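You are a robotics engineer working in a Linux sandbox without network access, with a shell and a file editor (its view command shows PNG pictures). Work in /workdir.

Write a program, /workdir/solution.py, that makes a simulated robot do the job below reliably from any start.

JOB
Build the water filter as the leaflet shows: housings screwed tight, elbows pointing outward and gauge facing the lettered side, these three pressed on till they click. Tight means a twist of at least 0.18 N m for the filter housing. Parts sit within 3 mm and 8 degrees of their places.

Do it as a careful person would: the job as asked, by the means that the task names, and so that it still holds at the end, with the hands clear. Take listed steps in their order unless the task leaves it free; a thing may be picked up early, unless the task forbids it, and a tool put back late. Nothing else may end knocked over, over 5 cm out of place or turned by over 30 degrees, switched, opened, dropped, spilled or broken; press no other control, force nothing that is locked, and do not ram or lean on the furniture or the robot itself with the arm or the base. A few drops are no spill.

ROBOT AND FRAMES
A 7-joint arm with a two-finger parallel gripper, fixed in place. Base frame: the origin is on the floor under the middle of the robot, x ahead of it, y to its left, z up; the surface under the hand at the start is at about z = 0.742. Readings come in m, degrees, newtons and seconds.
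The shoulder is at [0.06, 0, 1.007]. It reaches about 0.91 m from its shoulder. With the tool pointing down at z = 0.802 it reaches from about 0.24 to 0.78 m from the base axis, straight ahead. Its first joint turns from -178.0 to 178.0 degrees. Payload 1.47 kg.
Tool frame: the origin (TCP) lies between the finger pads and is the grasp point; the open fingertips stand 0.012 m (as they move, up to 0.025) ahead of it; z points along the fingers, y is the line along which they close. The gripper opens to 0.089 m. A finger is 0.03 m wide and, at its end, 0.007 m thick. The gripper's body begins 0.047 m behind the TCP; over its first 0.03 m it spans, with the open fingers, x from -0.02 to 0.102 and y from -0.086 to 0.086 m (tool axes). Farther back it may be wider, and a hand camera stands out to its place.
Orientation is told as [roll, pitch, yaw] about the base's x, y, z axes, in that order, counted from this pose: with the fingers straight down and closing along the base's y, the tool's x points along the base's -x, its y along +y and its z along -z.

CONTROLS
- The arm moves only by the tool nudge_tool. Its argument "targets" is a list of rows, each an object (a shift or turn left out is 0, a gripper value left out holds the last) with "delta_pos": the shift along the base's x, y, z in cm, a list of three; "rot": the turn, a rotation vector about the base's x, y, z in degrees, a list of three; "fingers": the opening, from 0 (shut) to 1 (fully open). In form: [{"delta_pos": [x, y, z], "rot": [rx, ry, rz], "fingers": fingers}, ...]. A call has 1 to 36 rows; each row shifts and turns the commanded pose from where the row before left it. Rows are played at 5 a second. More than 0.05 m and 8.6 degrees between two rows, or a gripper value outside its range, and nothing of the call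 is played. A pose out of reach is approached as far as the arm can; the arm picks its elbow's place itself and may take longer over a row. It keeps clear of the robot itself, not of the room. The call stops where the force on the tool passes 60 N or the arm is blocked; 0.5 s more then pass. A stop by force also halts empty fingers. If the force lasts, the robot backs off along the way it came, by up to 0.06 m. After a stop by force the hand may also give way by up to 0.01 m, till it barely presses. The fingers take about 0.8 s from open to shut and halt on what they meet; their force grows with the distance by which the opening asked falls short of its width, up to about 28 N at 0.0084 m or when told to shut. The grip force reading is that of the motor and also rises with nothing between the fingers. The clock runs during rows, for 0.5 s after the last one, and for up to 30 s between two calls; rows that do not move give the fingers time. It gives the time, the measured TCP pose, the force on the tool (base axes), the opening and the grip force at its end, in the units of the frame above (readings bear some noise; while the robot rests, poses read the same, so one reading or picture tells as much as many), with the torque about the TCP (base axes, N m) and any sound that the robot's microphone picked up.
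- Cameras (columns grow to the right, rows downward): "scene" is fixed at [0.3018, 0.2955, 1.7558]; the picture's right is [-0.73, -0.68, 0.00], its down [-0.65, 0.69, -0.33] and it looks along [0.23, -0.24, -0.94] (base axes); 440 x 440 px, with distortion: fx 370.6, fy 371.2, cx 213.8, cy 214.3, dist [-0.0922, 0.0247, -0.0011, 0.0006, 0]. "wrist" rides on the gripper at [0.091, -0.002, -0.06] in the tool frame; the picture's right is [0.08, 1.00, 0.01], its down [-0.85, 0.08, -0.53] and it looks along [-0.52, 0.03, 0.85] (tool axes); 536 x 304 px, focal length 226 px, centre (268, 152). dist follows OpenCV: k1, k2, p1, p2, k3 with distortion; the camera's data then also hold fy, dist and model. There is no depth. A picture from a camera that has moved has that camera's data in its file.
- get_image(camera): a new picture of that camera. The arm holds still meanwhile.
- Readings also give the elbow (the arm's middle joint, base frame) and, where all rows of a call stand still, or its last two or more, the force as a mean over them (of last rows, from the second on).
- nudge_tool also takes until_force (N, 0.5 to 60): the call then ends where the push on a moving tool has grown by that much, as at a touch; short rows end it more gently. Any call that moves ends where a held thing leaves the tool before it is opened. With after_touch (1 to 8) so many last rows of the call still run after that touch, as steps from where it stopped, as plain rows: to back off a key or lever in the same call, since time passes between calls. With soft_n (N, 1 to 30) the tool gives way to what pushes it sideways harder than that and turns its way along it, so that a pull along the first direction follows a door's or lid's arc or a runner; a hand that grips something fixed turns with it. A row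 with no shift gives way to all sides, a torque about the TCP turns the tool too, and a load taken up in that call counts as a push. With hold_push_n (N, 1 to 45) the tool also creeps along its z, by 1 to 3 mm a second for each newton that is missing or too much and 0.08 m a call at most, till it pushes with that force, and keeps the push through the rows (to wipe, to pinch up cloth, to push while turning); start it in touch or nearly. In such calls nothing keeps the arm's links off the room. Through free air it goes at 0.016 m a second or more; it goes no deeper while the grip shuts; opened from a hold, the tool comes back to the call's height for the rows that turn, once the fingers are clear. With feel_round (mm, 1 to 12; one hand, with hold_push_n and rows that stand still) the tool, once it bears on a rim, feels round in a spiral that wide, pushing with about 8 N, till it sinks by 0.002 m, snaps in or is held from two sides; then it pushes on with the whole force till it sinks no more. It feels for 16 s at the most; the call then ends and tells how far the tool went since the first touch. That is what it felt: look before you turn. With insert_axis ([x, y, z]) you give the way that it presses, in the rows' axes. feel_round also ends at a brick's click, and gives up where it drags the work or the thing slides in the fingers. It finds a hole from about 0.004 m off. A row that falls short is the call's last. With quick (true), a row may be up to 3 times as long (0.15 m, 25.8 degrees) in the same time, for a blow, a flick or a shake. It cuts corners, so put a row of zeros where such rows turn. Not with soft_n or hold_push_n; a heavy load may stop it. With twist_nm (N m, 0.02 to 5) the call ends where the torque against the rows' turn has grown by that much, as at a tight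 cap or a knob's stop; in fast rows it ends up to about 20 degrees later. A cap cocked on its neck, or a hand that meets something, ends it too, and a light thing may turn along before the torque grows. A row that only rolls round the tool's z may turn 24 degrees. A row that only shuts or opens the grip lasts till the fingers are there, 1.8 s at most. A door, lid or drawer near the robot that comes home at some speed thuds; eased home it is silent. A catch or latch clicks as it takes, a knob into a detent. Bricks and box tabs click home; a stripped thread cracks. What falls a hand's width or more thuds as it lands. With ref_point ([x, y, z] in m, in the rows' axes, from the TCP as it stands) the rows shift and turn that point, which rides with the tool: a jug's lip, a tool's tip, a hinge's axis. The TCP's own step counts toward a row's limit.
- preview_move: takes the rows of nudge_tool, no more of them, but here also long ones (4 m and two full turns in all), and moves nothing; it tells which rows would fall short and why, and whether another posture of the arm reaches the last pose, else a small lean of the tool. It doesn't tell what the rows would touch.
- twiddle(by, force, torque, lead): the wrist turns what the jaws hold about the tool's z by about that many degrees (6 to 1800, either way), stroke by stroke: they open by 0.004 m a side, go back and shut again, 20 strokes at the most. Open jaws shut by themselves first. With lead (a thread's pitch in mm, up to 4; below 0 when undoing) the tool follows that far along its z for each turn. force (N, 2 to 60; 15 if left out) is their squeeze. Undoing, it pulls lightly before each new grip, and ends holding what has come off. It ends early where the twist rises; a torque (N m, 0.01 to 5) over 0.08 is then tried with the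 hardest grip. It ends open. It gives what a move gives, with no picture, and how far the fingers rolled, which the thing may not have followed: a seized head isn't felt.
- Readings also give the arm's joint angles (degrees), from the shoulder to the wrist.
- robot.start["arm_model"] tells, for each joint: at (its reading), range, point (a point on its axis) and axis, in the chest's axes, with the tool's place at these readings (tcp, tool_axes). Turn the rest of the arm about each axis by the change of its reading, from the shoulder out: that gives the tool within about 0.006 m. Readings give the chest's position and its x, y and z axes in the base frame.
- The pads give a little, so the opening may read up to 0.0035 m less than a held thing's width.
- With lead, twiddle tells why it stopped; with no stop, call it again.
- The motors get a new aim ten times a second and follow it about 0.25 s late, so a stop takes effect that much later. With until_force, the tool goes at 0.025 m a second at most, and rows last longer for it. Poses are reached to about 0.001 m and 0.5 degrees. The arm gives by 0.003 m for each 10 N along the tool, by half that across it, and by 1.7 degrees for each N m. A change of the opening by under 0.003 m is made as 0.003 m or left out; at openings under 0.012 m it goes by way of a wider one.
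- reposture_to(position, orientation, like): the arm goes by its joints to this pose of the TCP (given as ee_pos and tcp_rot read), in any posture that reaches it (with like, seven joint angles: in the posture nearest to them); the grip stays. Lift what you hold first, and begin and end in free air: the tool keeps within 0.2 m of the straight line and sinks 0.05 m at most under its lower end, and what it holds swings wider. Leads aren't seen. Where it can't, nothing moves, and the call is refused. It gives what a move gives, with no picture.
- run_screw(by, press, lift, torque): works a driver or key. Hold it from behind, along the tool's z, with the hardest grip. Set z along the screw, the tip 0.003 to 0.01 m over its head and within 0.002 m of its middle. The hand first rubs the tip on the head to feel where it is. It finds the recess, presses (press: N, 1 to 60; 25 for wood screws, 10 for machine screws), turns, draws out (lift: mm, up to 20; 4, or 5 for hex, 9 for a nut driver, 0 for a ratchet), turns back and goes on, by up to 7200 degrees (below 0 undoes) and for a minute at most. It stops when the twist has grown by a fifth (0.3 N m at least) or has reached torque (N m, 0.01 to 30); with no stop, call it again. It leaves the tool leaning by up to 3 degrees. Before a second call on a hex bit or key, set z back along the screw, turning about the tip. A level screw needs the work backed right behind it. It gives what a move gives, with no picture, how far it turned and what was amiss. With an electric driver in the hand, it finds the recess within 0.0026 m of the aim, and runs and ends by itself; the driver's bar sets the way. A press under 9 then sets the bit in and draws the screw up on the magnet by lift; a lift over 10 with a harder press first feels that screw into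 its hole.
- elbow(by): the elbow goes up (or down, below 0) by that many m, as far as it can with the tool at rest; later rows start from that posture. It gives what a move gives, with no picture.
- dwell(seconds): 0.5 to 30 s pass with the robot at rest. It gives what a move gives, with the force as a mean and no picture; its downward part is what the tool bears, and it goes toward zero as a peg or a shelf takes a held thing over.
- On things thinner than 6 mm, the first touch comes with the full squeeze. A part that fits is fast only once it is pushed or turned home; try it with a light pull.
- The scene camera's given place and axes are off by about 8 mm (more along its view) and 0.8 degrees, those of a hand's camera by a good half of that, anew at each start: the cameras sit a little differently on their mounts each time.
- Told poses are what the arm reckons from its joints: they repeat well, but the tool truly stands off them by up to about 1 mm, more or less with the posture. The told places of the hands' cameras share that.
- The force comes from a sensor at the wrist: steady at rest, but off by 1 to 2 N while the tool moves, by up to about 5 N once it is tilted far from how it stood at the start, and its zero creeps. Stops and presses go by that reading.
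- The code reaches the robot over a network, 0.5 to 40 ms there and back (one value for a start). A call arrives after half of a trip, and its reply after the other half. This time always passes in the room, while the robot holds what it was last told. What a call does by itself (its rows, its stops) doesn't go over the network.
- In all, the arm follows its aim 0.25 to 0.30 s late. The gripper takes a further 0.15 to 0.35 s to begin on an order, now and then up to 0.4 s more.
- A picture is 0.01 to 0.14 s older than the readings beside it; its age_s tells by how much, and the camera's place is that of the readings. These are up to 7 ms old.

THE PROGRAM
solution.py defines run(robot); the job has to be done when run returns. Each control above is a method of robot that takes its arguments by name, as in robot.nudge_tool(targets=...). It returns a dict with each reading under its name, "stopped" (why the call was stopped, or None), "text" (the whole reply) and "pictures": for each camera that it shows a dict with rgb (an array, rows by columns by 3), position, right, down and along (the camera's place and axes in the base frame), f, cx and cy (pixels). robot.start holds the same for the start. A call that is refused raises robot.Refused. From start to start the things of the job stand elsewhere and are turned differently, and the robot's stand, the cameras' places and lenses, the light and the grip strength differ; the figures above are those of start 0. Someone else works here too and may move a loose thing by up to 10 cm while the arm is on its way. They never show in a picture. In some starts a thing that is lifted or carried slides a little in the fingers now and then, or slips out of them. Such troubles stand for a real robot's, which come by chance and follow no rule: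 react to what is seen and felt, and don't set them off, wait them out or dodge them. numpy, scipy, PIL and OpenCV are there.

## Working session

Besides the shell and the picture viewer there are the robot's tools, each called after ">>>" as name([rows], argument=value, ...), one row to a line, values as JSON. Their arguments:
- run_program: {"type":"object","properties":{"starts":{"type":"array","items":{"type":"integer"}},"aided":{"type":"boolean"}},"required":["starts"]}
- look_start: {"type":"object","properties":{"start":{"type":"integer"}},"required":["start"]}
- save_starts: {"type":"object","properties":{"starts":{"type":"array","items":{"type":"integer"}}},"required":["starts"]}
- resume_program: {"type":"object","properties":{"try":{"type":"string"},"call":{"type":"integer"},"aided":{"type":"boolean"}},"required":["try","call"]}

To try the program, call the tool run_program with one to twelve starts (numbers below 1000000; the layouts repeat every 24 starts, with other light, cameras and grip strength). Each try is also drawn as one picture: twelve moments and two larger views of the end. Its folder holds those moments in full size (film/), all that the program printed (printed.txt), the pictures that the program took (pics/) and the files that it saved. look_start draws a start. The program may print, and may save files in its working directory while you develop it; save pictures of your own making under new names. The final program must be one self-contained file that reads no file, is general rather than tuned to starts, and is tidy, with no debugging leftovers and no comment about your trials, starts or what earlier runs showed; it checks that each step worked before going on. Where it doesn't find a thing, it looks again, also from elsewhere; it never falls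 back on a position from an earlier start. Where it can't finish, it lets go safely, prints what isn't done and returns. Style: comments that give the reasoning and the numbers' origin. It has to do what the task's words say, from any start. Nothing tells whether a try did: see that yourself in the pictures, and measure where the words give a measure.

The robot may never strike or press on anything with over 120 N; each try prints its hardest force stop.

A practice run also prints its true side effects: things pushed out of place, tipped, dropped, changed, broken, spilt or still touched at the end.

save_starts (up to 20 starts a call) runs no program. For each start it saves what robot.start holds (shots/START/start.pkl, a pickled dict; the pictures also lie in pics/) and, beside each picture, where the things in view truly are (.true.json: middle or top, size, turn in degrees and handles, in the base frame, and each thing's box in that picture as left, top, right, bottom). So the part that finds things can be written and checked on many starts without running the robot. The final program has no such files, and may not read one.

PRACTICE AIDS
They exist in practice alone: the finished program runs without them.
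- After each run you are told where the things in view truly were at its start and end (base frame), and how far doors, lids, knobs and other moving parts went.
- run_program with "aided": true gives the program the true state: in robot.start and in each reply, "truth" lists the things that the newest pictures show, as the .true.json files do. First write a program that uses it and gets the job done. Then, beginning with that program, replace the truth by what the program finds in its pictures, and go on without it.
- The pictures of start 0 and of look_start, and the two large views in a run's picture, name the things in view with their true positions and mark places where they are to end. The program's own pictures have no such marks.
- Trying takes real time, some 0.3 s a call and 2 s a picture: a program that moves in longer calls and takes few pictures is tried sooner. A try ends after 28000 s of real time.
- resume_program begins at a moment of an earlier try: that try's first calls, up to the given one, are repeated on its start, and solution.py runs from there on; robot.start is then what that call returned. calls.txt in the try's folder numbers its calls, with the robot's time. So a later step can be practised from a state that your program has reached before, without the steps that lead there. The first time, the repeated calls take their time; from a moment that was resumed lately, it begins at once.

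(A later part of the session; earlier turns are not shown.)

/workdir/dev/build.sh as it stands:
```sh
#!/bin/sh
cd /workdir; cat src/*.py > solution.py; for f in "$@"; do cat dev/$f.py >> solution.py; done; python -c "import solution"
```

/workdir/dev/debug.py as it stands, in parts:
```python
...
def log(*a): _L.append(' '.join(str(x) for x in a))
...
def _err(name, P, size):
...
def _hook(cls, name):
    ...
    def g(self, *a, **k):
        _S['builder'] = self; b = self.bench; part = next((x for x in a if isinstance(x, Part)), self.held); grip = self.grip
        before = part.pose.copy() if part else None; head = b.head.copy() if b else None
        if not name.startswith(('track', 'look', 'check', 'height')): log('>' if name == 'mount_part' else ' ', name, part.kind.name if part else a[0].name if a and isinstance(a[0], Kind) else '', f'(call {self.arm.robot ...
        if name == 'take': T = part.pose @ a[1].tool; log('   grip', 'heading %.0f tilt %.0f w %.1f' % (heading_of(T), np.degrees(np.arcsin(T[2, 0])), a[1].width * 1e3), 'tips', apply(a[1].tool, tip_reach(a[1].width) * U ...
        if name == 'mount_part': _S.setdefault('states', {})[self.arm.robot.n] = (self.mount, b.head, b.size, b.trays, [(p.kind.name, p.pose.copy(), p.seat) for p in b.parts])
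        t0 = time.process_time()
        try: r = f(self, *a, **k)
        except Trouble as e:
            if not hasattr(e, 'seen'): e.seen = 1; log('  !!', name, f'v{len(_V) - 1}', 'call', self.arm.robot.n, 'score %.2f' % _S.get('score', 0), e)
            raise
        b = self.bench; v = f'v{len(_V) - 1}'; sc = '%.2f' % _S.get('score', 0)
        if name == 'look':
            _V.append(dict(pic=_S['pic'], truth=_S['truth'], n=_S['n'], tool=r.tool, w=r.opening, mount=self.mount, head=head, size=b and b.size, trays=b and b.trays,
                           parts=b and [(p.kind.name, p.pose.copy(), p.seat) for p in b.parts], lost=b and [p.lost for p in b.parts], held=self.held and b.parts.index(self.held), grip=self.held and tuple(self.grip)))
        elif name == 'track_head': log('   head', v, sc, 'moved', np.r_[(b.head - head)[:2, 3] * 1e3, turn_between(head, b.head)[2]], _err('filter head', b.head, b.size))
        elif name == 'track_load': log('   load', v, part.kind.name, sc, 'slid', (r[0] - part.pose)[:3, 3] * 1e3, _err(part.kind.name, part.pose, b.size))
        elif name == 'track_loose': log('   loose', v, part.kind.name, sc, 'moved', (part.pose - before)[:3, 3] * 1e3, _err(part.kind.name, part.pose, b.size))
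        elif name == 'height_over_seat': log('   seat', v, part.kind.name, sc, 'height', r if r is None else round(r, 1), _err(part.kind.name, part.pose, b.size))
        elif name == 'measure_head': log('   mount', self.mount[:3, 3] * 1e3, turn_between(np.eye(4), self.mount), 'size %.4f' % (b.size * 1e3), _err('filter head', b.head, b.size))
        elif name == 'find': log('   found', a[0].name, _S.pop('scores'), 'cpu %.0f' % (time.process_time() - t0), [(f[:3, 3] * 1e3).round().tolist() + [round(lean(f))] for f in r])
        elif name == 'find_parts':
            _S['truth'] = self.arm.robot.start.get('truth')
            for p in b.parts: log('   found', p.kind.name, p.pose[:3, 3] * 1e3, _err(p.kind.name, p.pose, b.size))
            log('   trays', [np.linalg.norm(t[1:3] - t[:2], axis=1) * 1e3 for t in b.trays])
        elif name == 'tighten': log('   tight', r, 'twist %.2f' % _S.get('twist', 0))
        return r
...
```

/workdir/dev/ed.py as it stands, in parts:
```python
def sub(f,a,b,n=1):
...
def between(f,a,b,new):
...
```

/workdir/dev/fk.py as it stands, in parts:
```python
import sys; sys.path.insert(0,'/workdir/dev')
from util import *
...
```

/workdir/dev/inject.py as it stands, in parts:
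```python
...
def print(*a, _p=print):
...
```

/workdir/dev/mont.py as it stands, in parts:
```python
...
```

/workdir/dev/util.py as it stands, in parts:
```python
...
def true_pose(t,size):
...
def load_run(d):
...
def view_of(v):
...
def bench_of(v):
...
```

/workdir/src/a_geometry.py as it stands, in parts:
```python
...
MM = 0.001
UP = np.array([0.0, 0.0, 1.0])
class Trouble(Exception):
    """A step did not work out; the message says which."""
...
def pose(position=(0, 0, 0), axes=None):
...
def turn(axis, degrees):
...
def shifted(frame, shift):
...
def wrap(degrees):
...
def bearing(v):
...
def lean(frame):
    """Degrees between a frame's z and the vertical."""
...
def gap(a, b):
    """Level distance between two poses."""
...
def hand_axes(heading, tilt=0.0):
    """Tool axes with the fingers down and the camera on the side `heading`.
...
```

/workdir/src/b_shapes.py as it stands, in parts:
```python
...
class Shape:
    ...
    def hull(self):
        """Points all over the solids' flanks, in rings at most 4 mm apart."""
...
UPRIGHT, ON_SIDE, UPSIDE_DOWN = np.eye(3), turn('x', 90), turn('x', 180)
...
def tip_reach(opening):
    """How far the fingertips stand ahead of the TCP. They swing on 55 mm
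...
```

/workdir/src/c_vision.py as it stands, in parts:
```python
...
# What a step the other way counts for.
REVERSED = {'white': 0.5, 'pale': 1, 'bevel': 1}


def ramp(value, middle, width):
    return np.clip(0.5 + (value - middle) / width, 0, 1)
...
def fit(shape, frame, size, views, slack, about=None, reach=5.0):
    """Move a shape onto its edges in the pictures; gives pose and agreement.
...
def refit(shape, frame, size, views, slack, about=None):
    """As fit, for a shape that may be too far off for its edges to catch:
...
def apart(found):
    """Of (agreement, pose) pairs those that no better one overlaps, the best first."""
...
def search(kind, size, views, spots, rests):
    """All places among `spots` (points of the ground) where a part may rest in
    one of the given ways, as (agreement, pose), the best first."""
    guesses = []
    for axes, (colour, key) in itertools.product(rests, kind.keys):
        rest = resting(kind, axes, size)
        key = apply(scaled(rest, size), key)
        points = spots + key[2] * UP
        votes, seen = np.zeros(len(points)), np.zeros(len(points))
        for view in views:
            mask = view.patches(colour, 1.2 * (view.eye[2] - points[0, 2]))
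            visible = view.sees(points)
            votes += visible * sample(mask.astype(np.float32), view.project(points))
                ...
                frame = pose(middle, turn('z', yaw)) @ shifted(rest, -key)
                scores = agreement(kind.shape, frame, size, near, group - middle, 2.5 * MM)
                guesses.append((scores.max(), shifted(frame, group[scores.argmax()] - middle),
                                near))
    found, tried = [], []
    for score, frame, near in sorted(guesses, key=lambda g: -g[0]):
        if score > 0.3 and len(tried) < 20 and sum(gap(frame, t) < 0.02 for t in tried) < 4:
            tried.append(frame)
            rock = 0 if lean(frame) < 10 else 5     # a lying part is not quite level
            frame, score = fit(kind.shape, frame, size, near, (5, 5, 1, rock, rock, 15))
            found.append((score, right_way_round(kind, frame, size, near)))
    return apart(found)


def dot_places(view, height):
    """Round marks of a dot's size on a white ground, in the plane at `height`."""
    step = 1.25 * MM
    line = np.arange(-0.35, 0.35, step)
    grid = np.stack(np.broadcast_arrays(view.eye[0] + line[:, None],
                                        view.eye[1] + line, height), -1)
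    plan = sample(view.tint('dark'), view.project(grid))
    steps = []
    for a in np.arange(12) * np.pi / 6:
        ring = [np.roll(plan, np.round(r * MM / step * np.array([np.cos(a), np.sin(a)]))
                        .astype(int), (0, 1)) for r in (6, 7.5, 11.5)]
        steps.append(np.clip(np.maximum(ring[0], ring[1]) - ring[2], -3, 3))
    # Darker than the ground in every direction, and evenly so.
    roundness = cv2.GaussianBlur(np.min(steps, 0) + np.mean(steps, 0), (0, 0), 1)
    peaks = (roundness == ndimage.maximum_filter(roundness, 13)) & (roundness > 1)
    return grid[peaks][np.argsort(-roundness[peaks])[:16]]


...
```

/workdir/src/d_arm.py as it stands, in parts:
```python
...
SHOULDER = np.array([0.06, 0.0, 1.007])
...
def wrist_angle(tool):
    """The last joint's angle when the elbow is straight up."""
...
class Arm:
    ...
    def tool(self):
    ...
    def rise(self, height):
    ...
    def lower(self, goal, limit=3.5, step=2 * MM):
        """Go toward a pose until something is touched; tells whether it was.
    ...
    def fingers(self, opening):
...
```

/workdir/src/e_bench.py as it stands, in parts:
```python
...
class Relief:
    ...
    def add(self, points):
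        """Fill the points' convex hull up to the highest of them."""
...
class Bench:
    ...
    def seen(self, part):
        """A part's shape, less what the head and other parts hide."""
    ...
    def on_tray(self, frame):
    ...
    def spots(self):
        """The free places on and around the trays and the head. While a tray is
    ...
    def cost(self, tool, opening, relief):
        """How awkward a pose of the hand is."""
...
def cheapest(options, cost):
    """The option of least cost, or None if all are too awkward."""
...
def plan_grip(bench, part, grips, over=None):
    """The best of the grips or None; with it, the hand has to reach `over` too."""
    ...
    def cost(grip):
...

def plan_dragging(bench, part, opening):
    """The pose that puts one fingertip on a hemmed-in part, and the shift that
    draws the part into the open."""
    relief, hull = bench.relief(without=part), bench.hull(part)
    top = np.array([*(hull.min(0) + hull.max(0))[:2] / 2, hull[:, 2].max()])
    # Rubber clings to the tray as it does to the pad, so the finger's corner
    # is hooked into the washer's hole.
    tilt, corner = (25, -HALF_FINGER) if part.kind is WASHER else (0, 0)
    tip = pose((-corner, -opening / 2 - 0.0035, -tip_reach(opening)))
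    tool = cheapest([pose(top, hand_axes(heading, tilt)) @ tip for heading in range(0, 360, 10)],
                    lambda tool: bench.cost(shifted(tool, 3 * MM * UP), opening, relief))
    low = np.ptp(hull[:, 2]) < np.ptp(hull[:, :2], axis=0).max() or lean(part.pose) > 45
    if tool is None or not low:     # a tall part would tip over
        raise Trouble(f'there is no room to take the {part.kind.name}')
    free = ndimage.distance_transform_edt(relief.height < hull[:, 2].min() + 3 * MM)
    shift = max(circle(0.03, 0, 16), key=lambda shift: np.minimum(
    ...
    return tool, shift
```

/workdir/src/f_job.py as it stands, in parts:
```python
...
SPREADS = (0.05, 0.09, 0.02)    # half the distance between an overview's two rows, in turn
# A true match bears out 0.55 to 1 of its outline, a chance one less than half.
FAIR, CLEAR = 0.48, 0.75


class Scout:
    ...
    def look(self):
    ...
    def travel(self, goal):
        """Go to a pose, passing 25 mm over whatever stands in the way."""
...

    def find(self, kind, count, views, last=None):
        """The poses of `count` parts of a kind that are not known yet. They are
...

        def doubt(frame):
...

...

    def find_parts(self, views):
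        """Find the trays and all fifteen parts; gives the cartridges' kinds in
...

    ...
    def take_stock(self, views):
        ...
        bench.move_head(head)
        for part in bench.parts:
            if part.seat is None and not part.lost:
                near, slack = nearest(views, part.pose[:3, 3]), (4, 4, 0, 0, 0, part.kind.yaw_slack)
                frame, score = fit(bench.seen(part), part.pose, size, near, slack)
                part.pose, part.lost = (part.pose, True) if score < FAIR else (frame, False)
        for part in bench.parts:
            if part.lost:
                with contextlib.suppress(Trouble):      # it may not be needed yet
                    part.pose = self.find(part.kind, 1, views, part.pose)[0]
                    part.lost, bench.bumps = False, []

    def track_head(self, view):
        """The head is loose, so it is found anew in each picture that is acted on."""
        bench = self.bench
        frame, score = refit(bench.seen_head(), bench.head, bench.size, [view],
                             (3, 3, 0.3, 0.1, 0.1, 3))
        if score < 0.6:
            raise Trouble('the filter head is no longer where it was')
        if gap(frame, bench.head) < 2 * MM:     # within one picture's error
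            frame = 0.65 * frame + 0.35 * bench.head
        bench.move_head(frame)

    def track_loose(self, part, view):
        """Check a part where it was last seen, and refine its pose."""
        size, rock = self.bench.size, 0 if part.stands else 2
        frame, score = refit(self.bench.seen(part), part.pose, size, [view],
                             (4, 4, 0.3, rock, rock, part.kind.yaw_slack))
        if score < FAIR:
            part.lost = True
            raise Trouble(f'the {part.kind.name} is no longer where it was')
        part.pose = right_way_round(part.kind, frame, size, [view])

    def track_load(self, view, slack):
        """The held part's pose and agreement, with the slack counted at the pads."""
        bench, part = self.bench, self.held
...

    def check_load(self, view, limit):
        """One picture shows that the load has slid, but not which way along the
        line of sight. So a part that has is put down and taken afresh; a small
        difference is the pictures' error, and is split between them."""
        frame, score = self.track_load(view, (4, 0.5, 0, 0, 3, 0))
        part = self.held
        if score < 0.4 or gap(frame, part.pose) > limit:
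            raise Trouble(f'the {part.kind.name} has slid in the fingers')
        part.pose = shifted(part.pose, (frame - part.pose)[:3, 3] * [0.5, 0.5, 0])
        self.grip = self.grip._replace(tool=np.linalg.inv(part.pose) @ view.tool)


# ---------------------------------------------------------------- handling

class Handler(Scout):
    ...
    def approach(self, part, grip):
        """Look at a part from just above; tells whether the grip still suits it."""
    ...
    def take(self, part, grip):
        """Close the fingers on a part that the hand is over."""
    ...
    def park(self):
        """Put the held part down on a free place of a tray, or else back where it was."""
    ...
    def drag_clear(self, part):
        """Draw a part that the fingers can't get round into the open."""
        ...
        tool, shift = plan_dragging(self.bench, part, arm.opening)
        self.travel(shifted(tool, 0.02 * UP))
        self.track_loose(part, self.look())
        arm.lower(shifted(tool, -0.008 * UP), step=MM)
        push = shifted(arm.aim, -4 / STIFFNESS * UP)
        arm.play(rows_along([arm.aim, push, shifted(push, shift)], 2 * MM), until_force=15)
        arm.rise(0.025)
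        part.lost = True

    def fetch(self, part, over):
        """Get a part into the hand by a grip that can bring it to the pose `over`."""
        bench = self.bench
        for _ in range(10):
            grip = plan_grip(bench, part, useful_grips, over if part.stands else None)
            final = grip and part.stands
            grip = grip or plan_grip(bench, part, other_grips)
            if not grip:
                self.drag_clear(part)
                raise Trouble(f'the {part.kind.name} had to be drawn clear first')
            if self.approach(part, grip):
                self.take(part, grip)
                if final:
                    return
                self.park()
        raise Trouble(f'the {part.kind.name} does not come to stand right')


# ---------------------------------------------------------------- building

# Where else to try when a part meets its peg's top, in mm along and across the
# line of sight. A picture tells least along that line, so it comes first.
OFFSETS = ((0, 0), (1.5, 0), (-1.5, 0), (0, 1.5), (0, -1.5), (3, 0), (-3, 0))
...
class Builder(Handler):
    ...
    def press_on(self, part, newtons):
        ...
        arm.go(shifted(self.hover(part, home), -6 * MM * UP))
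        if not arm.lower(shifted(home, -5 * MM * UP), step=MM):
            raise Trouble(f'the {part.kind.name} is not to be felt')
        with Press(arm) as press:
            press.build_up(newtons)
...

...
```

```bash
cd /workdir && cat dev/rec; dev/rec 020_start7 "end cap" 60
```

```text
#!/usr/bin/env python
# compact story of the steps that had trouble: rec RUN [name] [maxlines]
import sys,re
T=open(f'/workdir/runs/{sys.argv[1]}/log.txt').read().split('\n> ')[1:]
for t in T:
    L=t.split('\n')
    if not ('!!' in t or 'INJECT' in t) or (len(sys.argv)>2 and sys.argv[2] not in L[0]): continue
    out=[]
    for l in L[1:]:
        if m:=re.match(r'   (loose|seat) (v\d+) [a-z ]*([\d.]+)( height \S+)?.*?(tilt \S+)?$',l): out.append(f"{m[1]} {m[2]} {m[3]}{m[4] or ''} {(m[5] or '')[5:]}")
        elif m:=re.match(r'   found ([a-z ]*) (\[\[.*\]\]) cpu \d+ (.*)',l): out.append('found '+m[1][:3]+' '+'/'.join(str(x[0]) for x in eval(m[2]) if x)+' '+str([int(x) for x in eval(m[3])[0]]).replace(' ',''))
        elif m:=re.match(r'   grip heading (\S+) tilt (\S+)',l): out.append(f'grip {m[1]},{m[2]}')
        elif m:=re.match(r'  (park|drag_clear|put_on|press_on).*call (\d+)',l): out.append(f'{m[1]}@{m[2]}')
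        elif m:=re.match(r'  !! (\S+) (v\d+) call (\d+) score (\S+) (.*)',l): out.append(f"!!{m[1]} {m[2]}@{m[3]} {m[4]} {m[5][-22:]}\n  ")
        elif 'leant' in l: out.append('LEANT')
        elif 'INJECT' in l: out.append('INJ')
    print(L[0][11:],'\n  ','\n'.join('; '.join(out).split('\n')[:int(sys.argv[3]) if len(sys.argv)>3 else 5]))
end cap (call 205) 
   loose v56 0.99 0/0.0; grip 70,0; INJ; found end 0.73/0.83 [535,396,751,0]; !!track_loose v66@246 0.45 no longer where it was
  ; found end 0.74/0.87 [531,386,765,91]; drag_clear@267; loose v75 0.76 90/88.8; !!fetch v75@274 0.76 o be drawn clear first
  ; found end 0.88 [543,393,750,0]; !!track_loose v84@299 0.43 no longer where it was
  ; found end 0.79 [543,395,751,0]; !!track_loose v93@325 0.46 no longer where it was
  ; found end 0.87 [544,393,750,0]; !!track_loose v102@350 0.44 no longer where it was
  ; found end 0.87 [543,393,750,0]; loose v111 0.50 90/0.0; !!track_loose v112@379 0.33 no longer where it was
  ; found end 0.77 [543,395,750,0]; !!track_loose v121@405 0.48 no longer where it was
  ; found end 0.87 [544,393,750,0]; !!track_loose v130@431 0.45 no longer where it was
  ; !!mount_part v130@431 0.45 p could not be mounted
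  
```

```bash
cd /workdir && cat dev/t12.py && cat dev/ed.py && ls -la src solution.py
```

```text
# offline stats of tracking steps on recorded runs
from util import *
import re
from collections import defaultdict
from multiprocessing import Pool
def one(r):
    V=load_run(r); out=[]
    for l in open(f'runs/{r}/log.txt'):
        m=re.match(r'   (loose|load|head|seat) v(\d+) ([a-z ]+)?',l)
        if not m: continue
        what,i,name=m[1],int(m[2]),(m[3] or 'filter head').strip(); v=V[i]; w=view_of(v); b=bench_of(v)
        if v['held'] is not None: b.parts[v['held']].pose=w.tool@np.linalg.inv(v['grip'][0])
        T=[t for t in v['truth'] if t['name']==name]
        if not T: continue
        t=min(T,key=lambda t:np.linalg.norm(w.tool[:2,3]-t['centre'][:2])); Q=true_pose(t,b.size)
        if what=='head':
            f,s=fit(b.seen_head(),b.head,b.size,[w],(3,3,.3,.1,.1,3))
            s2=max(fit(HEAD.covered_by(b.neighbours(b.head,.18)),f@pose((d*85*b.size,0,0)),b.size,[w],(3,3,.3,.1,.1,3))[1] for d in (1,-1)) if i%3==0 else np.nan
            out.append((what,name,r,i,s,s2)); continue
        p=min((p for p in b.parts if p.kind.name==name),key=lambda p:gap(p.pose,Q)); k=p.kind
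        if what=='load':
            if np.linalg.norm((p.pose-Q)[:3,3])>3.2*MM or abs(lean(p.pose)-t['tilt'])>2: continue
            pads=w.tool@pose((tip_reach(v['grip'][1])-.008)*UP)
            f,s=fit(k.shape,p.pose,b.size,[w],(1.5,.5,0,0,0,0),pads,reach=4)
            f2,s2=refit(k.shape,p.pose,b.size,[w],(4,.5,0,0,0,0),pads)
            out.append((what,name,r,i,s,gap(f,p.pose)*1e3,s2-s,gap(f2,p.pose)*1e3))
        else:
            if t['tilt']>10: what='BAD'
            f,s=refit(b.seen(p),p.pose,b.size,[w],(3,3,.3,0,0,0 if k.side is None else 6))
            e=[s,gap(f,p.pose)*1e3,0 if k.side is None else (err(f,Q)[3]+90)%180-90]
            if k is GAUGE:
                if abs(err(f,Q)[3])>90: f=yawed(f,180)
                ev=[(lambda a,c:a[0]-c/2)(*tally(k.shape,yawed(f,a),b.size,[w])) for a in (0,180)]; e.append(ev[0]-ev[1])
            out.append((what,name,r,i,*e))
    return out
if __name__=='__main__':
    R=sum(Pool(2).map(one,sys.argv[1:],1),[]); pickle.dump(R,open('tmp/t12.pkl','wb')); S=defaultdict(list)
    for x in R: S[x[:2]].append(x[4:])
    for k in sorted(S): a=np.array(S[k]); print(k[0],k[1][:9],len(a),*[np.nanpercentile(c,[0,10,50,100]) for c in a.T if np.any(c)])
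def sub(f,a,b,n=1):
    f=f'/workdir/src/{f}.py' if '/' not in f else f
    s=open(f).read(); assert s.count(a)>=1,(f,a); open(f,'w').write(s.replace(a,b) if n==0 else s.replace(a,b,n))
def between(f,a,b,new):
    f=f'/workdir/src/{f}.py' if '/' not in f else f
    s=open(f).read(); i=s.index(a); j=s.index(b,i) if b else len(s); open(f,'w').write(s[:i]+new+s[j:])
-rw-r--r-- 1 agent agent 93902 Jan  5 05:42 solution.py

src:
total 100
drwxr-xr-x  2 agent agent  4096 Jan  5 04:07 .
drwxr-xr-x 10 agent agent  4096 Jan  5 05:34 ..
-rw-r--r--  1 agent agent  3137 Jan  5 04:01 a_geometry.py
-rw-r--r--  1 agent agent 11654 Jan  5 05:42 b_shapes.py
-rw-r--r--  1 agent agent 19915 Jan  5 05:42 c_vision.py
-rw-r--r--  1 agent agent  8459 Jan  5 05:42 d_arm.py
-rw-r--r--  1 agent agent 15266 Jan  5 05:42 e_bench.py
-rw-r--r--  1 agent agent 26866 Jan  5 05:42 f_job.py
```

```bash
cd /workdir && dev/rec 020_start3 "" 12 | cut -c1-420
```

```text
softener cartridge (call 104) 
   loose v32 0.86 0/0.0; grip 29,0; INJ; found sof 0.32/0.97 [490,334,770,91]; loose v42 0.93 89/90.4; grip -157,-27; park@149; loose v44 0.89 0/0.0; grip 30,0; put_on@165; seat v47 0.87 height 0.8 0/0.0
end cap (call 211) 
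   loose v56 1.00 0/0.0; grip 60,0; INJ; found end 0.75/0.89 [654,229,766,89]; drag_clear@246; loose v66 1.00 90/90.9; !!fetch v66@253 1.00 o be drawn clear first
  ; found end 0.74/1.0 [647,235,766,91]; drag_clear@274; loose v75 1.00 90/89.9; !!fetch v75@281 1.00 o be drawn clear first
  ; found end 0.71/0.99 [641,249,766,91]; loose v84 0.63 90/88.5; loose v85 1.00 90/89.0; grip -159,8; park@314; loose v87 1.00 90/88.7; grip 111,-28; park@327; loose v89 1.00 0/0.0; grip 30,0; put_on@341; seat v92 1.00 height -1.0 0/0.0
filter housing (call 387) 
   loose v101 0.97 0/0.0; grip -21,0; INJ; found fil 0.72 [679,-262,783,92]; drag_clear@421; loose v111 0.64 96/90.5; !!fetch v111@428 0.64 o be drawn clear first
  ; found fil 0.84 [681,-256,787,94]; drag_clear@449; !!track_loose v120@453 0.43 no longer where it was
  ; found fil 0.76 [681,-256,784,93]; drag_clear@474; !!track_loose v129@478 0.24 no longer where it was
  ; found fil 0.74 [680,-259,783,93]; drag_clear@499; loose v138 0.59 97/90.6; !!fetch v138@506 0.59 o be drawn clear first
  ; found fil 0.82 [680,-258,787,93]; loose v147 0.73 96/93.9; grip -18,0; park@535; loose v149 0.82 91/92.7; grip 132,-27; park@549; loose v151 0.98 0/0.0; loose v152 0.96 0/0.0; grip 30,0; put_on@567; seat v156 0.91 height 7.0 0/0.0; seat v157 0.91 height 4.4 0/0.0; seat v158 0.91 height 2.6 0/0.0; seat v159 0.90 height 0.5 0/0.0; seat v160 0.90 height -0.0 0/0.0
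filter housing (call 656) 
   loose v161 0.99 0/0.0; grip -30,0; put_on@664; !!put_on v170@702 0.90 s not go onto its seat
  ; park@703; loose v179 0.88 0/0.0; grip 30,0; put_on@736; seat v183 0.87 height 6.7 0/0.0; seat v184 0.86 height 4.7 0/0.0; seat v185 0.87 height 2.5 0/0.0; seat v186 0.86 height 0.4 0/0.0; seat v187 0.88 height 0.2 0/0.0
filter housing (call 823) 
   loose v188 0.99 0/0.0; grip 70,0; put_on@831; !!check_load v196@861 0.78 as slid in the fingers
  ; park@862; loose v205 0.97 0/0.0; grip -20,0; put_on@896; seat v209 0.92 height 7.0 0/0.0; seat v210 0.93 height 5.1 0/0.0; seat v211 0.91 height 2.6 0/0.0; seat v212 0.93 height 1.0 0/0.0; seat v213 0.93 height 0.7 0/0.0
inlet elbow (call 982) 
   loose v214 0.97 0/0.0; grip -46,-8; INJ; found inl 0.72/0.99 [574,-234,763,91]; loose v224 0.98 90/89.5; grip -9,-1; park@1024; loose v226 1.00 90/90.8; grip -101,-28; park@1037; loose v228 1.00 0/0.0; grip 148,-8; put_on@1050; seat v231 0.90 height 1.3 0/0.0; press_on@1060
outlet elbow (call 1072) 
   loose v232 0.71 0/0.0; grip 57,0; park@1081; loose v234 0.87 0/0.0; grip 91,-8; INJ; found out 0.73/0.83 [588,-233,752,0]; loose v244 0.62 90/0.0; loose v245 0.59 90/0.0; grip 173,-8; put_on@1133; !!check_load v247@1136 0.71 as slid in the fingers
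  ; park@1137; loose v256 0.72 90/0.0; loose v257 0.74 90/0.0; grip -1,-8; put_on@1176; seat v260 0.56 height -0.9 90/0.0; press_on@1186; !!press_on v260@1189 0.56 lbow is not to be felt
  ; seat v269 0.53 height -1.5 90/0.0; press_on@1214; !!press_on v269@1217 0.53 lbow is not to be felt
  ; seat v278 0.55 height -1.6 90/0.0; press_on@1242; !!press_on v278@1245 0.55 lbow is not to be felt
  ; seat v287 0.55 height -1.3 90/0.0; press_on@1270; !!press_on v287@1273 0.55 lbow is not to be felt
  ; seat v296 0.52 height -1.3 90/0.0; press_on@1299; !!press_on v296@1302 0.52 lbow is not to be felt
  ; seat v305 0.55 height -1.4 90/0.0; press_on@1327; !!press_on v305@1330 0.55 lbow is not to be felt
  ; seat v314 0.56 height -1.6 90/0.0; press_on@1356; !!press_on v314@1359 0.56 lbow is not to be felt
  ; !!mount_part v314@1359 0.56 w could not be mounted
  
```

```bash
cd /workdir && cat > dev/t14.py <<'E'
# near views: score of the supposed pose against the best of every way of resting
from util import *
import re
from multiprocessing import Pool
def one(a):
    r,i,name=a; V=RUN[r]; v=V[i]; w=view_of(v); b=bench_of(v)
    T=[t for t in v['truth'] if t['name']==name]
    if not T: return None
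    t=min(T,key=lambda t:np.linalg.norm(w.tool[:2,3]-t['centre'][:2]))
    p=min((p for p in b.parts if p.kind.name==name),key=lambda p:gap(p.pose,pose(t['centre']))); k=p.kind
    rock=0 if p.stands else 2
    f,s=refit(b.seen(p),p.pose,b.size,[w],(4,4,.3,rock,rock,k.yaw_slack))
    if s>.85: return None
    p.lost=True; S=b.spots(); S=S[np.linalg.norm(S[:,:2]-b.hull(p).mean(0)[:2],axis=1)<.05]
    t0=time.time()
    up=search(k,b.size,[w],S,[UPRIGHT]); ly=search(k,b.size,[w],S,k.rests)
    return f"{r} v{i} {name[:9]:9} true {t['tilt']:3} supposed {lean(p.pose):3.0f} {s:.2f} up {up[0][0] if up else 0:.2f} lying {ly[0][0] if ly else 0:.2f} ({lean(ly[0][1]) if ly else 0:.0f}) {time.time()-t0:.0f}s"
RUN={r:load_run(r) for r in sys.argv[1:]}; J=[]
for r in RUN:
    for l in open(f'runs/{r}/log.txt'):
        m=re.match(r'   loose v(\d+) ([a-z ]+)',l) or re.match(r'  !! track_loose v(\d+) .*the ([a-z ]+) is no',l)
        if m: J.append((r,int(m[1]),m[2].strip()))
print('\n'.join(sorted((x for x in Pool(2).map(one,J,1) if x),key=lambda x:x.split()[2])))
E
time python dev/t14.py 018_start2 019_start0 019_start1 019_start4 019_start5 019_start6 019_start9 019_start10 019_start11 020_start3 020_start7 | cut -c5-
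```

```text
start1 v36 carbon ca true   0 supposed   0 0.83 up 0.84 lying 0.39 (90) 2s
start3 v84 end cap   true  90 supposed  91 0.63 up 0.89 lying 1.00 (28) 0s
start7 v66 end cap   true  90 supposed   0 0.45 up 0.46 lying 0.82 (89) 0s
start7 v75 end cap   true  90 supposed  91 0.76 up 0.69 lying 0.85 (91) 0s
start7 v84 end cap   true  90 supposed   0 0.43 up 0.44 lying 0.87 (89) 0s
start7 v93 end cap   true  90 supposed   0 0.46 up 0.52 lying 0.88 (90) 0s
start7 v102 end cap   true  90 supposed   0 0.44 up 0.47 lying 0.87 (89) 0s
start7 v111 end cap   true  90 supposed   0 0.50 up 0.52 lying 0.88 (90) 0s
start7 v112 end cap   true  90 supposed   0 0.33 up 0.41 lying 0.82 (90) 0s
start7 v121 end cap   true  90 supposed   0 0.48 up 0.55 lying 0.88 (90) 0s
start7 v130 end cap   true  90 supposed   0 0.45 up 0.45 lying 0.86 (89) 0s
start3 v111 filter ho true  96 supposed  92 0.64 up 0.00 lying 0.71 (89) 0s
start3 v120 filter ho true  97 supposed  94 0.43 up 0.00 lying 0.34 (89) 0s
start3 v129 filter ho true  97 supposed  93 0.24 up 0.00 lying 0.41 (91) 0s
start3 v138 filter ho true  97 supposed  93 0.59 up 0.00 lying 0.70 (89) 0s
start3 v147 filter ho true  96 supposed  93 0.73 up 0.00 lying 0.56 (91) 1s
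start3 v149 filter ho true  91 supposed  93 0.82 up 0.00 lying 1.00 (90) 1s
start1 v89 outlet el true   0 supposed   0 0.83 up 0.84 lying 0.78 (93) 2s
start1 v91 outlet el true   0 supposed   0 0.83 up 0.85 lying 0.87 (87) 2s
start5 v105 outlet el true  90 supposed   0 0.18 up 0.35 lying 0.46 (91) 2s
start5 v114 outlet el true  90 supposed  91 0.73 up 0.64 lying 0.74 (88) 2s
start11 v84 outlet el true   0 supposed   0 0.67 up 0.62 lying 0.84 (90) 2s
start11 v86 outlet el true   0 supposed   0 0.80 up 0.81 lying 0.85 (84) 2s
start3 v232 outlet el true   0 supposed   0 0.71 up 0.72 lying 0.80 (94) 2s
start3 v244 outlet el true  90 supposed   0 0.62 up 0.69 lying 0.87 (96) 1s
start3 v245 outlet el true  90 supposed   0 0.59 up 0.61 lying 0.91 (99) 1s
start3 v256 outlet el true  90 supposed   0 0.72 up 0.72 lying 0.82 (96) 2s
start3 v257 outlet el true  90 supposed   0 0.74 up 0.77 lying 0.85 (97) 2s
start1 v95 pressure  true   0 supposed   0 0.79 up 0.80 lying 0.41 (83) 2s
start4 v122 pressure  true   0 supposed   0 0.79 up 0.79 lying 0.36 (79) 2s
start4 v22 seat wash true   0 supposed  26 0.68 up 1.00 lying 0.70 (81) 0s
start4 v36 seat wash true   0 supposed  25 0.66 up 1.00 lying 0.87 (20) 0s
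start1 v40 sediment  true   0 supposed   0 0.84 up 0.84 lying 0.35 (84) 1s
start6 v40 sediment  true   0 supposed   0 0.80 up 0.80 lying 0.51 (92) 2s
start4 v50 softener  true   0 supposed   0 0.84 up 0.84 lying 0.45 (89) 1s
start10 v32 softener  true   0 supposed   0 0.80 up 0.81 lying 0.39 (94) 1s
real	0m29.326s
user	0m53.199s
sys	0m0.592s
```

```bash
cd /workdir && sed -n '/put_on filter housing (call 664)/,/!! put_on/p' runs/020_start3/log.txt | cut -c1-175 | grep -v "nud [0-9]* *\[" | head -40; echo; sed -n '/put_on filter housing (call 736)/,/seat v183/p' runs/020_start3/log.txt | cut -c1-175| grep -v "nud [0-9]* *\["
```

```text
  put_on filter housing (call 664)
  line_up filter housing (call 664)
   TRUE SLIDE call 665 nudge_tool [-0.3  0.4  3.2] tilt 0 yaw -47.0
   load v163 filter housing 0.95 slid [-0.6 -0.1  0. ]  ERR [ 0.4 -0.5  4.4  0. ] tilt 0/0.2
   head v163 0.87 moved [ 1.3 -0.1 -0.7]  ERR [ 1.  -0.3  1.1 -1.1] tilt 0/0.0
  line_up filter housing (call 667)
    # 668 t1357.6 nud 24 {'until_force': 3.5} [0.5703, 0.0503, 0.946] [-0.2, 0.0, 179.0] F [1.8, -0.8, -0.2] T [0.11, 0.27, -0.01] w 0.0355 27.5 q3,7 -14.9 4.4 
   load v164 filter housing 0.76 slid [-0.1 -0.2  0. ]  ERR [ 0.3 -0.4  4.3  0. ] tilt 0/0.2
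   head v164 0.88 moved [-0.9 -0.1  0.5]  ERR [ 0.1 -0.3  1.1 -0.6] tilt 0/0.0
    # 671 t1362.0 nud 13 {'until_force': 10} [0.5683, 0.0506, 0.931] [-0.1, 0.1, 179.5] F [-3.0, -0.9, 2.1] T [0.03, 0.22, -0.01] w 0.0355 28.3 q3,7 -14.7 4.0 ["stopped in row
  line_up filter housing (call 672)
    # 673 t1364.0 nud 2 {'until_force': 3.5} [0.5692, 0.0502, 0.9458] [0.3, -0.2, 179.5] F [1.8, -0.5, -0.1] T [0.06, 0.27, -0.03] w 0.0355 27.6 q3,7 -14.7 4.4 
   load v165 filter housing 0.77 slid [0.3 0.2 0. ]  ERR [-0.4 -1.8  4.1  0. ] tilt 1/0.4
   head v165 0.91 moved [-0.2  0.1  0.2]  ERR [-0.1 -0.2  1.1 -0.4] tilt 0/0.0
    # 676 t1368.2 nud 13 {'until_force': 10} [0.5688, 0.0506, 0.9308] [0.2, -0.1, 179.5] F [-3.2, -0.6, 2.3] T [0.06, 0.16, -0.02] w 0.0355 28.3 q3,7 -14.5 4.3 ["stopped in ro
  line_up filter housing (call 677)
    # 678 t1370.3 nud 2 {'until_force': 3.5} [0.5676, 0.0512, 0.9459] [0.2, -0.1, 179.5] F [1.6, -0.7, -0.4] T [0.1, 0.24, -0.02] w 0.0355 28.0 q3,7 -14.4 4.6 
   load v166 filter housing 0.77 slid [0.7 0.3 0. ]  ERR [-0.6 -1.4  4.2  0. ] tilt 0/0.2
   head v166 0.91 moved [-0.  -0.   0.1]  ERR [-0.1 -0.3  1.1 -0.3] tilt 0/0.0
    # 681 t1374.9 nud 13 {'until_force': 10} [0.5685, 0.0504, 0.9308] [-0.2, 0.0, 179.5] F [0.4, -0.1, 9.5] T [-0.17, 0.36, -0.03] w 0.0355 27.7 q3,7 -14.3 3.9 
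  line_up filter housing (call 682)
    # 683 t1377.3 nud 4 {'until_force': 3.5} [0.5686, 0.0498, 0.9471] [-0.5, -0.2, 179.9] F [1.7, -0.7, 0.0] T [0.1, 0.26, -0.02] w 0.0355 28.6 q3,7 -14.3 3.3 
   load v167 filter housing 0.76 slid [ 0.6 -0.2  0. ]  ERR [-0.4  0.1  4.4  0. ] tilt 0/0.5
   head v167 0.86 moved [-0.2 -0.   0.1]  ERR [-0.3 -0.3  1.1 -0.3] tilt 0/0.0
    # 686 t1382.1 nud 13 {'until_force': 10} [0.5683, 0.0507, 0.931] [-0.1, 0.1, 179.9] F [1.6, -1.7, 0.7] T [0.12, 0.32, -0.04] w 0.0355 27.6 q3,7 -14.0 3.6 ["stopped in row 
  line_up filter housing (call 687)
    # 688 t1384.4 nud 3 {'until_force': 3.5} [0.5678, 0.0512, 0.9466] [-0.1, 0.2, 179.9] F [1.5, -0.3, -0.3] T [0.03, 0.24, -0.02] w 0.0355 27.7 q3,7 -14.0 4.0 
   load v168 filter housing 0.75 slid [ 0.2 -0.1  0. ]  ERR [ 0.  -0.6  3.9  0. ] tilt 0/0.2
   head v168 0.84 moved [-0.2 -0.   0. ]  ERR [-0.4 -0.3  1.1 -0.2] tilt 0/0.0
    # 691 t1389.4 nud 13 {'until_force': 10} [0.5685, 0.0505, 0.9309] [-0.1, 0.2, 180.0] F [3.9, 1.3, 0.6] T [0.04, 0.28, -0.02] w 0.0355 27.6 q3,7 -13.8 3.6 ["stopped in row 
  line_up filter housing (call 692)
    # 693 t1391.7 nud 3 {'until_force': 3.5} [0.5672, 0.051, 0.9466] [0.3, -0.2, 179.9] F [1.8, -0.6, -0.4] T [0.09, 0.27, -0.02] w 0.0355 28.0 q3,7 -13.8 4.3 
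   load v169 filter housing 0.75 slid [ 1.2  0.  -0. ]  ERR [-0.5 -0.9  4.9  0. ] tilt 0/0.4
   head v169 0.90 moved [ 0.1  0.2 -0. ]  ERR [-0.3 -0.2  1.1 -0.3] tilt 0/0.0
    # 696 t1396.0 nud 13 {'until_force': 10} [0.5687, 0.0507, 0.9311] [0.2, -0.3, 179.8] F [-1.1, -1.6, 2.0] T [0.12, 0.31, -0.01] w 0.0355 27.6 q3,7 -13.6 4.0 ["stopped in ro
  line_up filter housing (call 697)
    # 698 t1398.4 nud 3 {'until_force': 3.5} [0.5665, 0.0507, 0.9459] [-0.1, 0.1, 179.4] F [1.8, -0.5, -0.1] T [0.07, 0.29, -0.03] w 0.0355 28.1 q3,7 -13.6 4.5 
   load v170 filter housing 0.73 slid [-0.6 -0.3 -0. ]  ERR [ 1.2 -1.2  4.2  0. ] tilt 0/0.1
   head v170 0.90 moved [-0.1 -0.4  0. ]  ERR [-1.4 -0.6  1.1 -0.2] tilt 0/0.0
    # 701 t1402.2 nud 13 {'until_force': 10} [0.5643, 0.0504, 0.9359] [-0.1, 0.1, 179.3] F [1.8, -0.5, 1.3] T [0.05, 0.27, -0.01] w 0.0355 28.5 q3,7 -13.5 4.5 ["stopped in row

  put_on filter housing (call 736)
  line_up filter housing (call 736)
   load v181 filter housing 0.80 slid [-0.3 -0.4 -0. ]  ERR [-0.3 -0.9  0.7  0. ] tilt 0/0.0
   head v181 0.91 moved [-0.  -0.1  0. ]  ERR [-1.  -1.1  1.1 -0.3] tilt 0/0.0
  line_up filter housing (call 739)
    # 740 t1482.7 nud 24 {'until_force': 3.5} [0.5682, 0.0497, 0.9458] [0.0, 0.0, 179.9] F [1.7, -0.5, -0.5] T [0.07, 0.24, -0.01] w 0.0355 27.7 q3,7 14.2 7.5 
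   load v182 filter housing 0.78 slid [ 0.4  0.  -0. ]  ERR [-1.3 -0.5  0.3  0. ] tilt 0/0.0
   head v182 0.88 moved [-0.   0.1  0.1]  ERR [-1.  -1.   1.1 -0.2] tilt 0/0.0
    # 743 t1487.2 nud 13 {'until_force': 10} [0.5677, 0.0502, 0.9272] [-0.1, -0.1, 179.9] F [0.0, -0.8, 3.5] T [0.13, 0.39, -0.01] w 0.0355 28.0 q3,7 14.1 7.7 
  let_go filter housing (call 743)
  screw_down filter housing (call 745)
  inspect filter housing (call 745)
   head v183 0.93 moved [ 0.1 -0.1 -0. ]  ERR [-0.9 -1.1  1.1 -0.3] tilt 0/0.0
   seat v183 filter housing 0.87 height 6.7  ERR [-0.2 -1.2  1.4  0. ] tilt 0/0.0
```

```bash
cd /workdir
cat > dev/t15.py <<'E'
# in-hand fit with the height free: error against the truth
from util import *
import re
from collections import defaultdict
from multiprocessing import Pool
def one(r):
    V=load_run(r); out=[]; seen=set()
    for l in open(f'runs/{r}/log.txt'):
        m=re.match(r'   load v(\d+) ([a-z ]+)',l)
        if not m: continue
        i,name=int(m[1]),m[2].strip(); v=V[i]
        if not('hous' in name or 'cart' in name or 'gauge' in name) or i in seen: continue
        seen.add(i); w=view_of(v); b=bench_of(v); p=b.parts[v['held']]; p.pose=w.tool@np.linalg.inv(v['grip'][0])
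        T=[t for t in v['truth'] if t['name']==name]
        if not T or not p.stands: continue
        t=min(T,key=lambda t:np.linalg.norm(w.tool[:2,3]-t['centre'][:2])); Q=true_pose(t,b.size)
        pads=w.tool@pose((tip_reach(v['grip'][1])-.008)*UP)
        f,s=refit(b.seen(p),p.pose,b.size,[w],(4,.5,0,0,3,0),pads)
        g,s2=fit(b.seen(p),f,b.size,[w],(2,.5,4,0,2,0),pads,reach=7)
        out.append((name[-7:],r,i,s,s2,(p.pose-Q)[2,3]*1e3,(p.pose-g)[2,3]*1e3,gap(f,Q)*1e3,gap(g,Q)*1e3))
    return out
R=sum(Pool(2).map(one,sys.argv[1:],1),[]); S=defaultdict(list)
for x in R: S[x[0],x[5]>2.7].append(x[3:])
for k in sorted(S): a=np.array(S[k]); print(k,len(a),*[np.percentile(c,[0,10,50,90,100]) for c in a.T[2:]],sep='\n   ')
E
python dev/t15.py 018_start2 019_start0 019_start1 019_start4 019_start5 019_start6 019_start9 019_start10 019_start11 020_start3; grep -h "TRUE SLIDE" -B0 runs/01[89]*/log.txt runs/020*/log.txt | wc -l; grep "TRUE SLIDE" runs/01[89]*/log.txt runs/020*/log.txt | cut -c6-16,36-110 | head -50
```

```text
('e gauge', np.False_)
   16
   [-1.09 -0.77  0.12  0.71  1.09]
   [-1.1  -0.65 -0.08  0.26  0.41]
   [0.2  0.49 0.87 1.65 1.87]
   [0.44 0.66 1.11 1.82 2.36]
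('housing', np.False_)
   99
   [-1.59 -0.45  0.49  1.13  2.31]
   [-1.3  -0.53  0.15  0.66  1.39]
   [0.09 0.27 0.68 1.68 3.9 ]
   [0.09 0.28 0.72 1.7  2.82]
('housing', np.True_)
   15
   [3.92 4.16 4.74 5.64 6.13]
   [1.84 2.16 2.91 3.52 3.57]
   [0.22 0.59 0.98 1.55 2.07]
   [0.34 0.62 0.99 1.77 2.89]
('rtridge', np.False_)
   63
   [-0.71 -0.1   0.84  1.76  2.43]
   [-0.71 -0.36  0.12  1.71  2.96]
   [0.09 0.31 0.85 2.2  2.78]
   [0.08 0.22 0.87 2.28 2.77]
47
018_start2/DE call 106 nudge_tool [-0.1 -0.7  4.7] tilt 0 yaw 116.0
019_start11IDE call 463 nudge_tool [-2.   0.8  0.6] tilt 1 yaw -99.0
019_start5/DE call 479 nudge_tool [-3.1  0.3 -0.3] tilt 1 yaw -83.0
019_start5/DE call 482 nudge_tool [ 2.5 -0.3 -0.1] tilt 2 yaw 120.0
020_start3/DE call 116 nudge_tool [-56.    0.8  15.7] tilt 89 yaw 113.0
020_start3/DE call 117 nudge_tool [-53.2  -0.3  59.6] tilt 89 yaw 113.0
020_start3/DE call 150 nudge_tool [-1.1 -2.  -0. ] tilt 2 yaw -128.0
020_start3/DE call 220 nudge_tool [-2.4  1.  -2.1] tilt 85 yaw 131.0
020_start3/DE call 223 nudge_tool [-111.7  -45.2   75.2] tilt 0 yaw 5.0
020_start3/DE call 224 nudge_tool [-79.3  -0.5   7.2] tilt 0 yaw 5.0
020_start3/DE call 328 nudge_tool [-3.4  0.5 -0.4] tilt 2 yaw -165.0
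020_start3/DE call 398 nudge_tool [-93.3  44.9 -56.4] tilt 0 yaw -79.0
020_start3/DE call 399 nudge_tool [-54.1  -0.3  59.2] tilt 0 yaw -79.0
020_start3/DE call 550 nudge_tool [-3.  -0.  -1.6] tilt 2 yaw 101.0
020_start3/DE call 665 nudge_tool [-0.3  0.4  3.2] tilt 0 yaw -47.0
020_start3/DE call 832 nudge_tool [-0.2 -0.8  3.5] tilt 0 yaw -135.0
020_start3/DE call 993 nudge_tool [-27.4  -4.   14.1] tilt 90 yaw 80.0
020_start3/DE call 994 nudge_tool [-53.1   0.4  59.1] tilt 90 yaw 80.0
020_start3/DE call 1097 nudge_tool [-24.5  10.2  17. ] tilt 90 yaw -11.0
020_start3/DE call 1098 nudge_tool [-53.7  -0.2  59.1] tilt 90 yaw -11.0
020_start7/DE call 112 nudge_tool [-78.2  29.1  -0.4] tilt 90 yaw -27.0
020_start7/DE call 113 nudge_tool [-54.2   1.   58.6] tilt 89 yaw -26.0
020_start7/DE call 218 nudge_tool [-117.2  -95.8  -57.5] tilt 90 yaw 150.0
020_start7/DE call 219 nudge_tool [-79.6   0.3   7. ] tilt 90 yaw 150.0
```

```bash
cd /workdir && cp -r src /tmp/src_v2 && cat > /tmp/e1.py <<'E'
import sys; sys.path.insert(0,'/workdir/dev')
from ed import *
between('f_job','    def find(self, kind, count, views, last=None):','    def find_parts(self','''    def find(self, kind, count, views):
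        """The poses of `count` parts of a kind that are not known yet. They most
        likely stand, and on a tray."""
        bench, spots, found = self.bench, self.bench.spots(), []
        for rests, doubt in (([UPRIGHT], 0), (kind.rests, 0.1)):
            if sum(score > CLEAR for score, _ in found) < count:
                for score, frame in search(kind, bench.size, views, spots, rests):
                    astray = len(bench.trays) == 2 and not bench.on_tray(frame)
                    found.append((score - doubt - 0.1 * astray, frame))
                found = apart(found)
        if sum(score > FAIR for score, _ in found) < count:
            raise Trouble(f'the {kind.name} is not to be seen')
        return [frame for _, frame in found[:count]]

''')
between('f_job','''        for part in bench.parts:
            if part.lost:
                with contextlib''','    def track_head(self','''        for part in bench.parts:
            if part.lost:
                self.find_again(part, views)

    def find_again(self, part, views):
        """Look closely where a lost part seems to be, nearby places first."""
        bench, last = self.bench, part.pose
        found = search_any_way(part.kind, bench.size, views, bench.spots())
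        for _, frame in sorted(found, key=lambda f: 0.4 * gap(f[1], last) - f[0])[:3]:
            part.pose = frame
            if self.look_closer(part):
                return
        part.pose = last

    def look_closer(self, part):
        """Find how a part rests near its supposed pose; tells whether it is there.
        That takes several sides: from one, a small part that stands looks much
        like one that lies a little farther off."""
        bench, views = self.bench, []
        middle, relief = bench.hull(part).mean(0), bench.relief()
        self.arm.fingers(0)
        for side in (-100, 0, 100):
            tool = plan_look(bench, relief, middle, side)
            if tool is not None:
                self.travel(tool)
                views.append(self.look())
        part.lost = True
        spots = bench.spots()
        spots = spots[np.linalg.norm(spots - middle, axis=1) < 0.09]
        for _, frame in search_any_way(part.kind, bench.size, views, spots)[:1]:
            part.pose, part.lost, bench.bumps = frame, False, []
        return not part.lost

''')
sub('f_job','''        if score < FAIR:
            part.lost = True''','''        if score < (0.55 if part.stands else FAIR):
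            part.lost = True''')
between('f_job','    def check_load(self','# ---------------------------------------------------------------- handling','''    def check_load(self, view, limit):
        """One picture shows that the load has slid, but hardly how far along the
        line of sight. So a part that has is put down and taken afresh; a small
        difference is the pictures' error, and is split between them. Only a tall
        part, seen along different lines at its two ends, shows how it has sunk."""
        part = self.held
        frame, score = self.track_load(view, (4, 0.5, 4 * (part.kind.height > 50), 0, 3, 0))
        if score < 0.4 or gap(frame, part.pose) > limit:
            raise Trouble(f'the {part.kind.name} has slid in the fingers')
        part.pose = shifted(part.pose, (frame - part.pose)[:3, 3] * [0.5, 0.5, 1])
        self.grip = self.grip._replace(tool=np.linalg.inv(part.pose) @ view.tool)


''')
sub('f_job','''        self.travel(shifted(tool, 0.02 * UP))
        self.track_loose(part, self.look())
        arm.lower(shifted(tool, -0.008''','''        self.travel(shifted(tool, 0.02 * UP))
        arm.lower(shifted(tool, -0.008''')
sub('f_job','''        arm.rise(0.025)
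        part.lost = True
''','''        arm.rise(0.025)
''')
between('f_job','    def fetch(self','# ---------------------------------------------------------------- building','''    def fetch(self, part, over):
        """Get a part into the hand by a grip that can bring it to the pose `over`."""
        bench, hemmed_in = self.bench, False
        for _ in range(12):
            grip = plan_grip(bench, part, useful_grips, over if part.stands else None)
            final = grip and part.stands
            grip = grip or plan_grip(bench, part, other_grips)
            if not grip:
                if hemmed_in:       # by a close look too
                    self.drag_clear(part)
                if not self.look_closer(part):
                    raise Trouble(f'the {part.kind.name} is no longer where it was')
            elif self.approach(part, grip):
                self.take(part, grip)
                if final:
                    return
                self.park()
            hemmed_in = not grip
        raise Trouble(f'the {part.kind.name} does not come to stand right')


''')
sub('f_job','''step=MM):
            raise Trouble(f'the {part.kind.name} is not to be felt')''','''step=MM):
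            part.seat, part.lost = None, True
            raise Trouble(f'the {part.kind.name} is not to be felt')''')
sub('c_vision','''def dot_places(''','''def search_any_way(kind, size, views, spots):
    """As search, for a part that may have fallen; only fair matches are given.
    With more ways to match by chance, a lying part has to match a little better."""
    lying = search(kind, size, views, spots, kind.rests)
    found = search(kind, size, views, spots, [UPRIGHT]) + [(s - 0.04, frame) for s, frame in lying]
    return [(score, frame) for score, frame in apart(found) if score > FAIR]


def dot_places(''')
sub('f_job','''# A true match bears out 0.55 to 1 of its outline, a chance one less than half.
FAIR, CLEAR = 0.48, 0.75
''','')
sub('c_vision','''REVERSED = {'white': 0.5, 'pale': 1, 'bevel': 1}
''','''REVERSED = {'white': 0.5, 'pale': 1, 'bevel': 1}
# A true match bears out 0.55 to 1 of its outline, a chance one less than half.
FAIR, CLEAR = 0.48, 0.75
''')
sub('e_bench','''def plan_dragging(''','''def plan_look(bench, relief, point, side):
    """The lowest easy pose in which the shut fingers point at a point, with the
    camera some `side` degrees round from the far side; or None."""
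    outward = turn('z', bearing(point - SHOULDER))
    tools = [pose(point, outward @ turn('y', -tilt) @ hand_axes(side + more)) @ pose(-distance * UP)
             for tilt in (0, 15, 30) for more in (0, -30, 30) for distance in (0.1, 0.16, 0.22)]
    return cheapest(tools, lambda tool: bench.cost(shifted(tool, -0.025 * UP), 0, relief)
                    + 15 * (tool[2, 3] - point[2]) + abs(wrap(wrist_angle(tool) + side)) / 30)


def plan_dragging(''')
E
python /tmp/e1.py && python dev/lint.py; grep -n "points\[0, 2\]" src/c_vision.py
```

```text
272:            mask = view.patches(colour, 1.2 * (view.eye[2] - points[0, 2]))
```

```bash
cd /workdir && cat > /tmp/e2.py <<'E'
import sys; sys.path.insert(0,'/workdir/dev')
from ed import *
sub('f_job',"spots = spots[np.linalg.norm(spots - middle, axis=1) < 0.09]","spots = spots[np.linalg.norm((spots - middle)[:, :2], axis=1) < 0.09]")
sub('c_vision',"""    guesses = []
    for axes, (colour, key) in itertools.product(rests, kind.keys):""","""    if not len(spots):
        return []
    guesses = []
    for axes, (colour, key) in itertools.product(rests, kind.keys):""")
sub('c_vision',"""            rock = 0 if lean(frame) < 10 else 5     # a lying part is not quite level
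            frame, score = fit(kind.shape, frame, size, near, (5, 5, 1, rock, rock, 15))""","""            # A lying part may have an end on a rim.
            slack = (5, 5, 1, 0, 0, 15) if lean(frame) < 10 else (5, 5, 2, 5, 5, 15)
            frame, score = fit(kind.shape, frame, size, near, slack)""")
sub('f_job',"size, rock = self.bench.size, 0 if part.stands else 2","size, rock = self.bench.size, 0 if part.stands else 3")
sub('dev/debug.py',"        elif name == 'find_parts':","""        elif name == 'look_closer': log('   found', part.kind.name, _S.pop('scores'), 'cpu 0', [(part.pose[:3, 3] * 1e3).round().tolist() + [round(lean(part.pose))]]); log('   loose', v, part.kind.name, '%.2f' % r, _err(part.kind.name, part.pose, b.size))
        elif name == 'find_parts':""")
E
python /tmp/e2.py && python dev/lint.py; dev/build.sh debug inject
```

```text
(no output)
```

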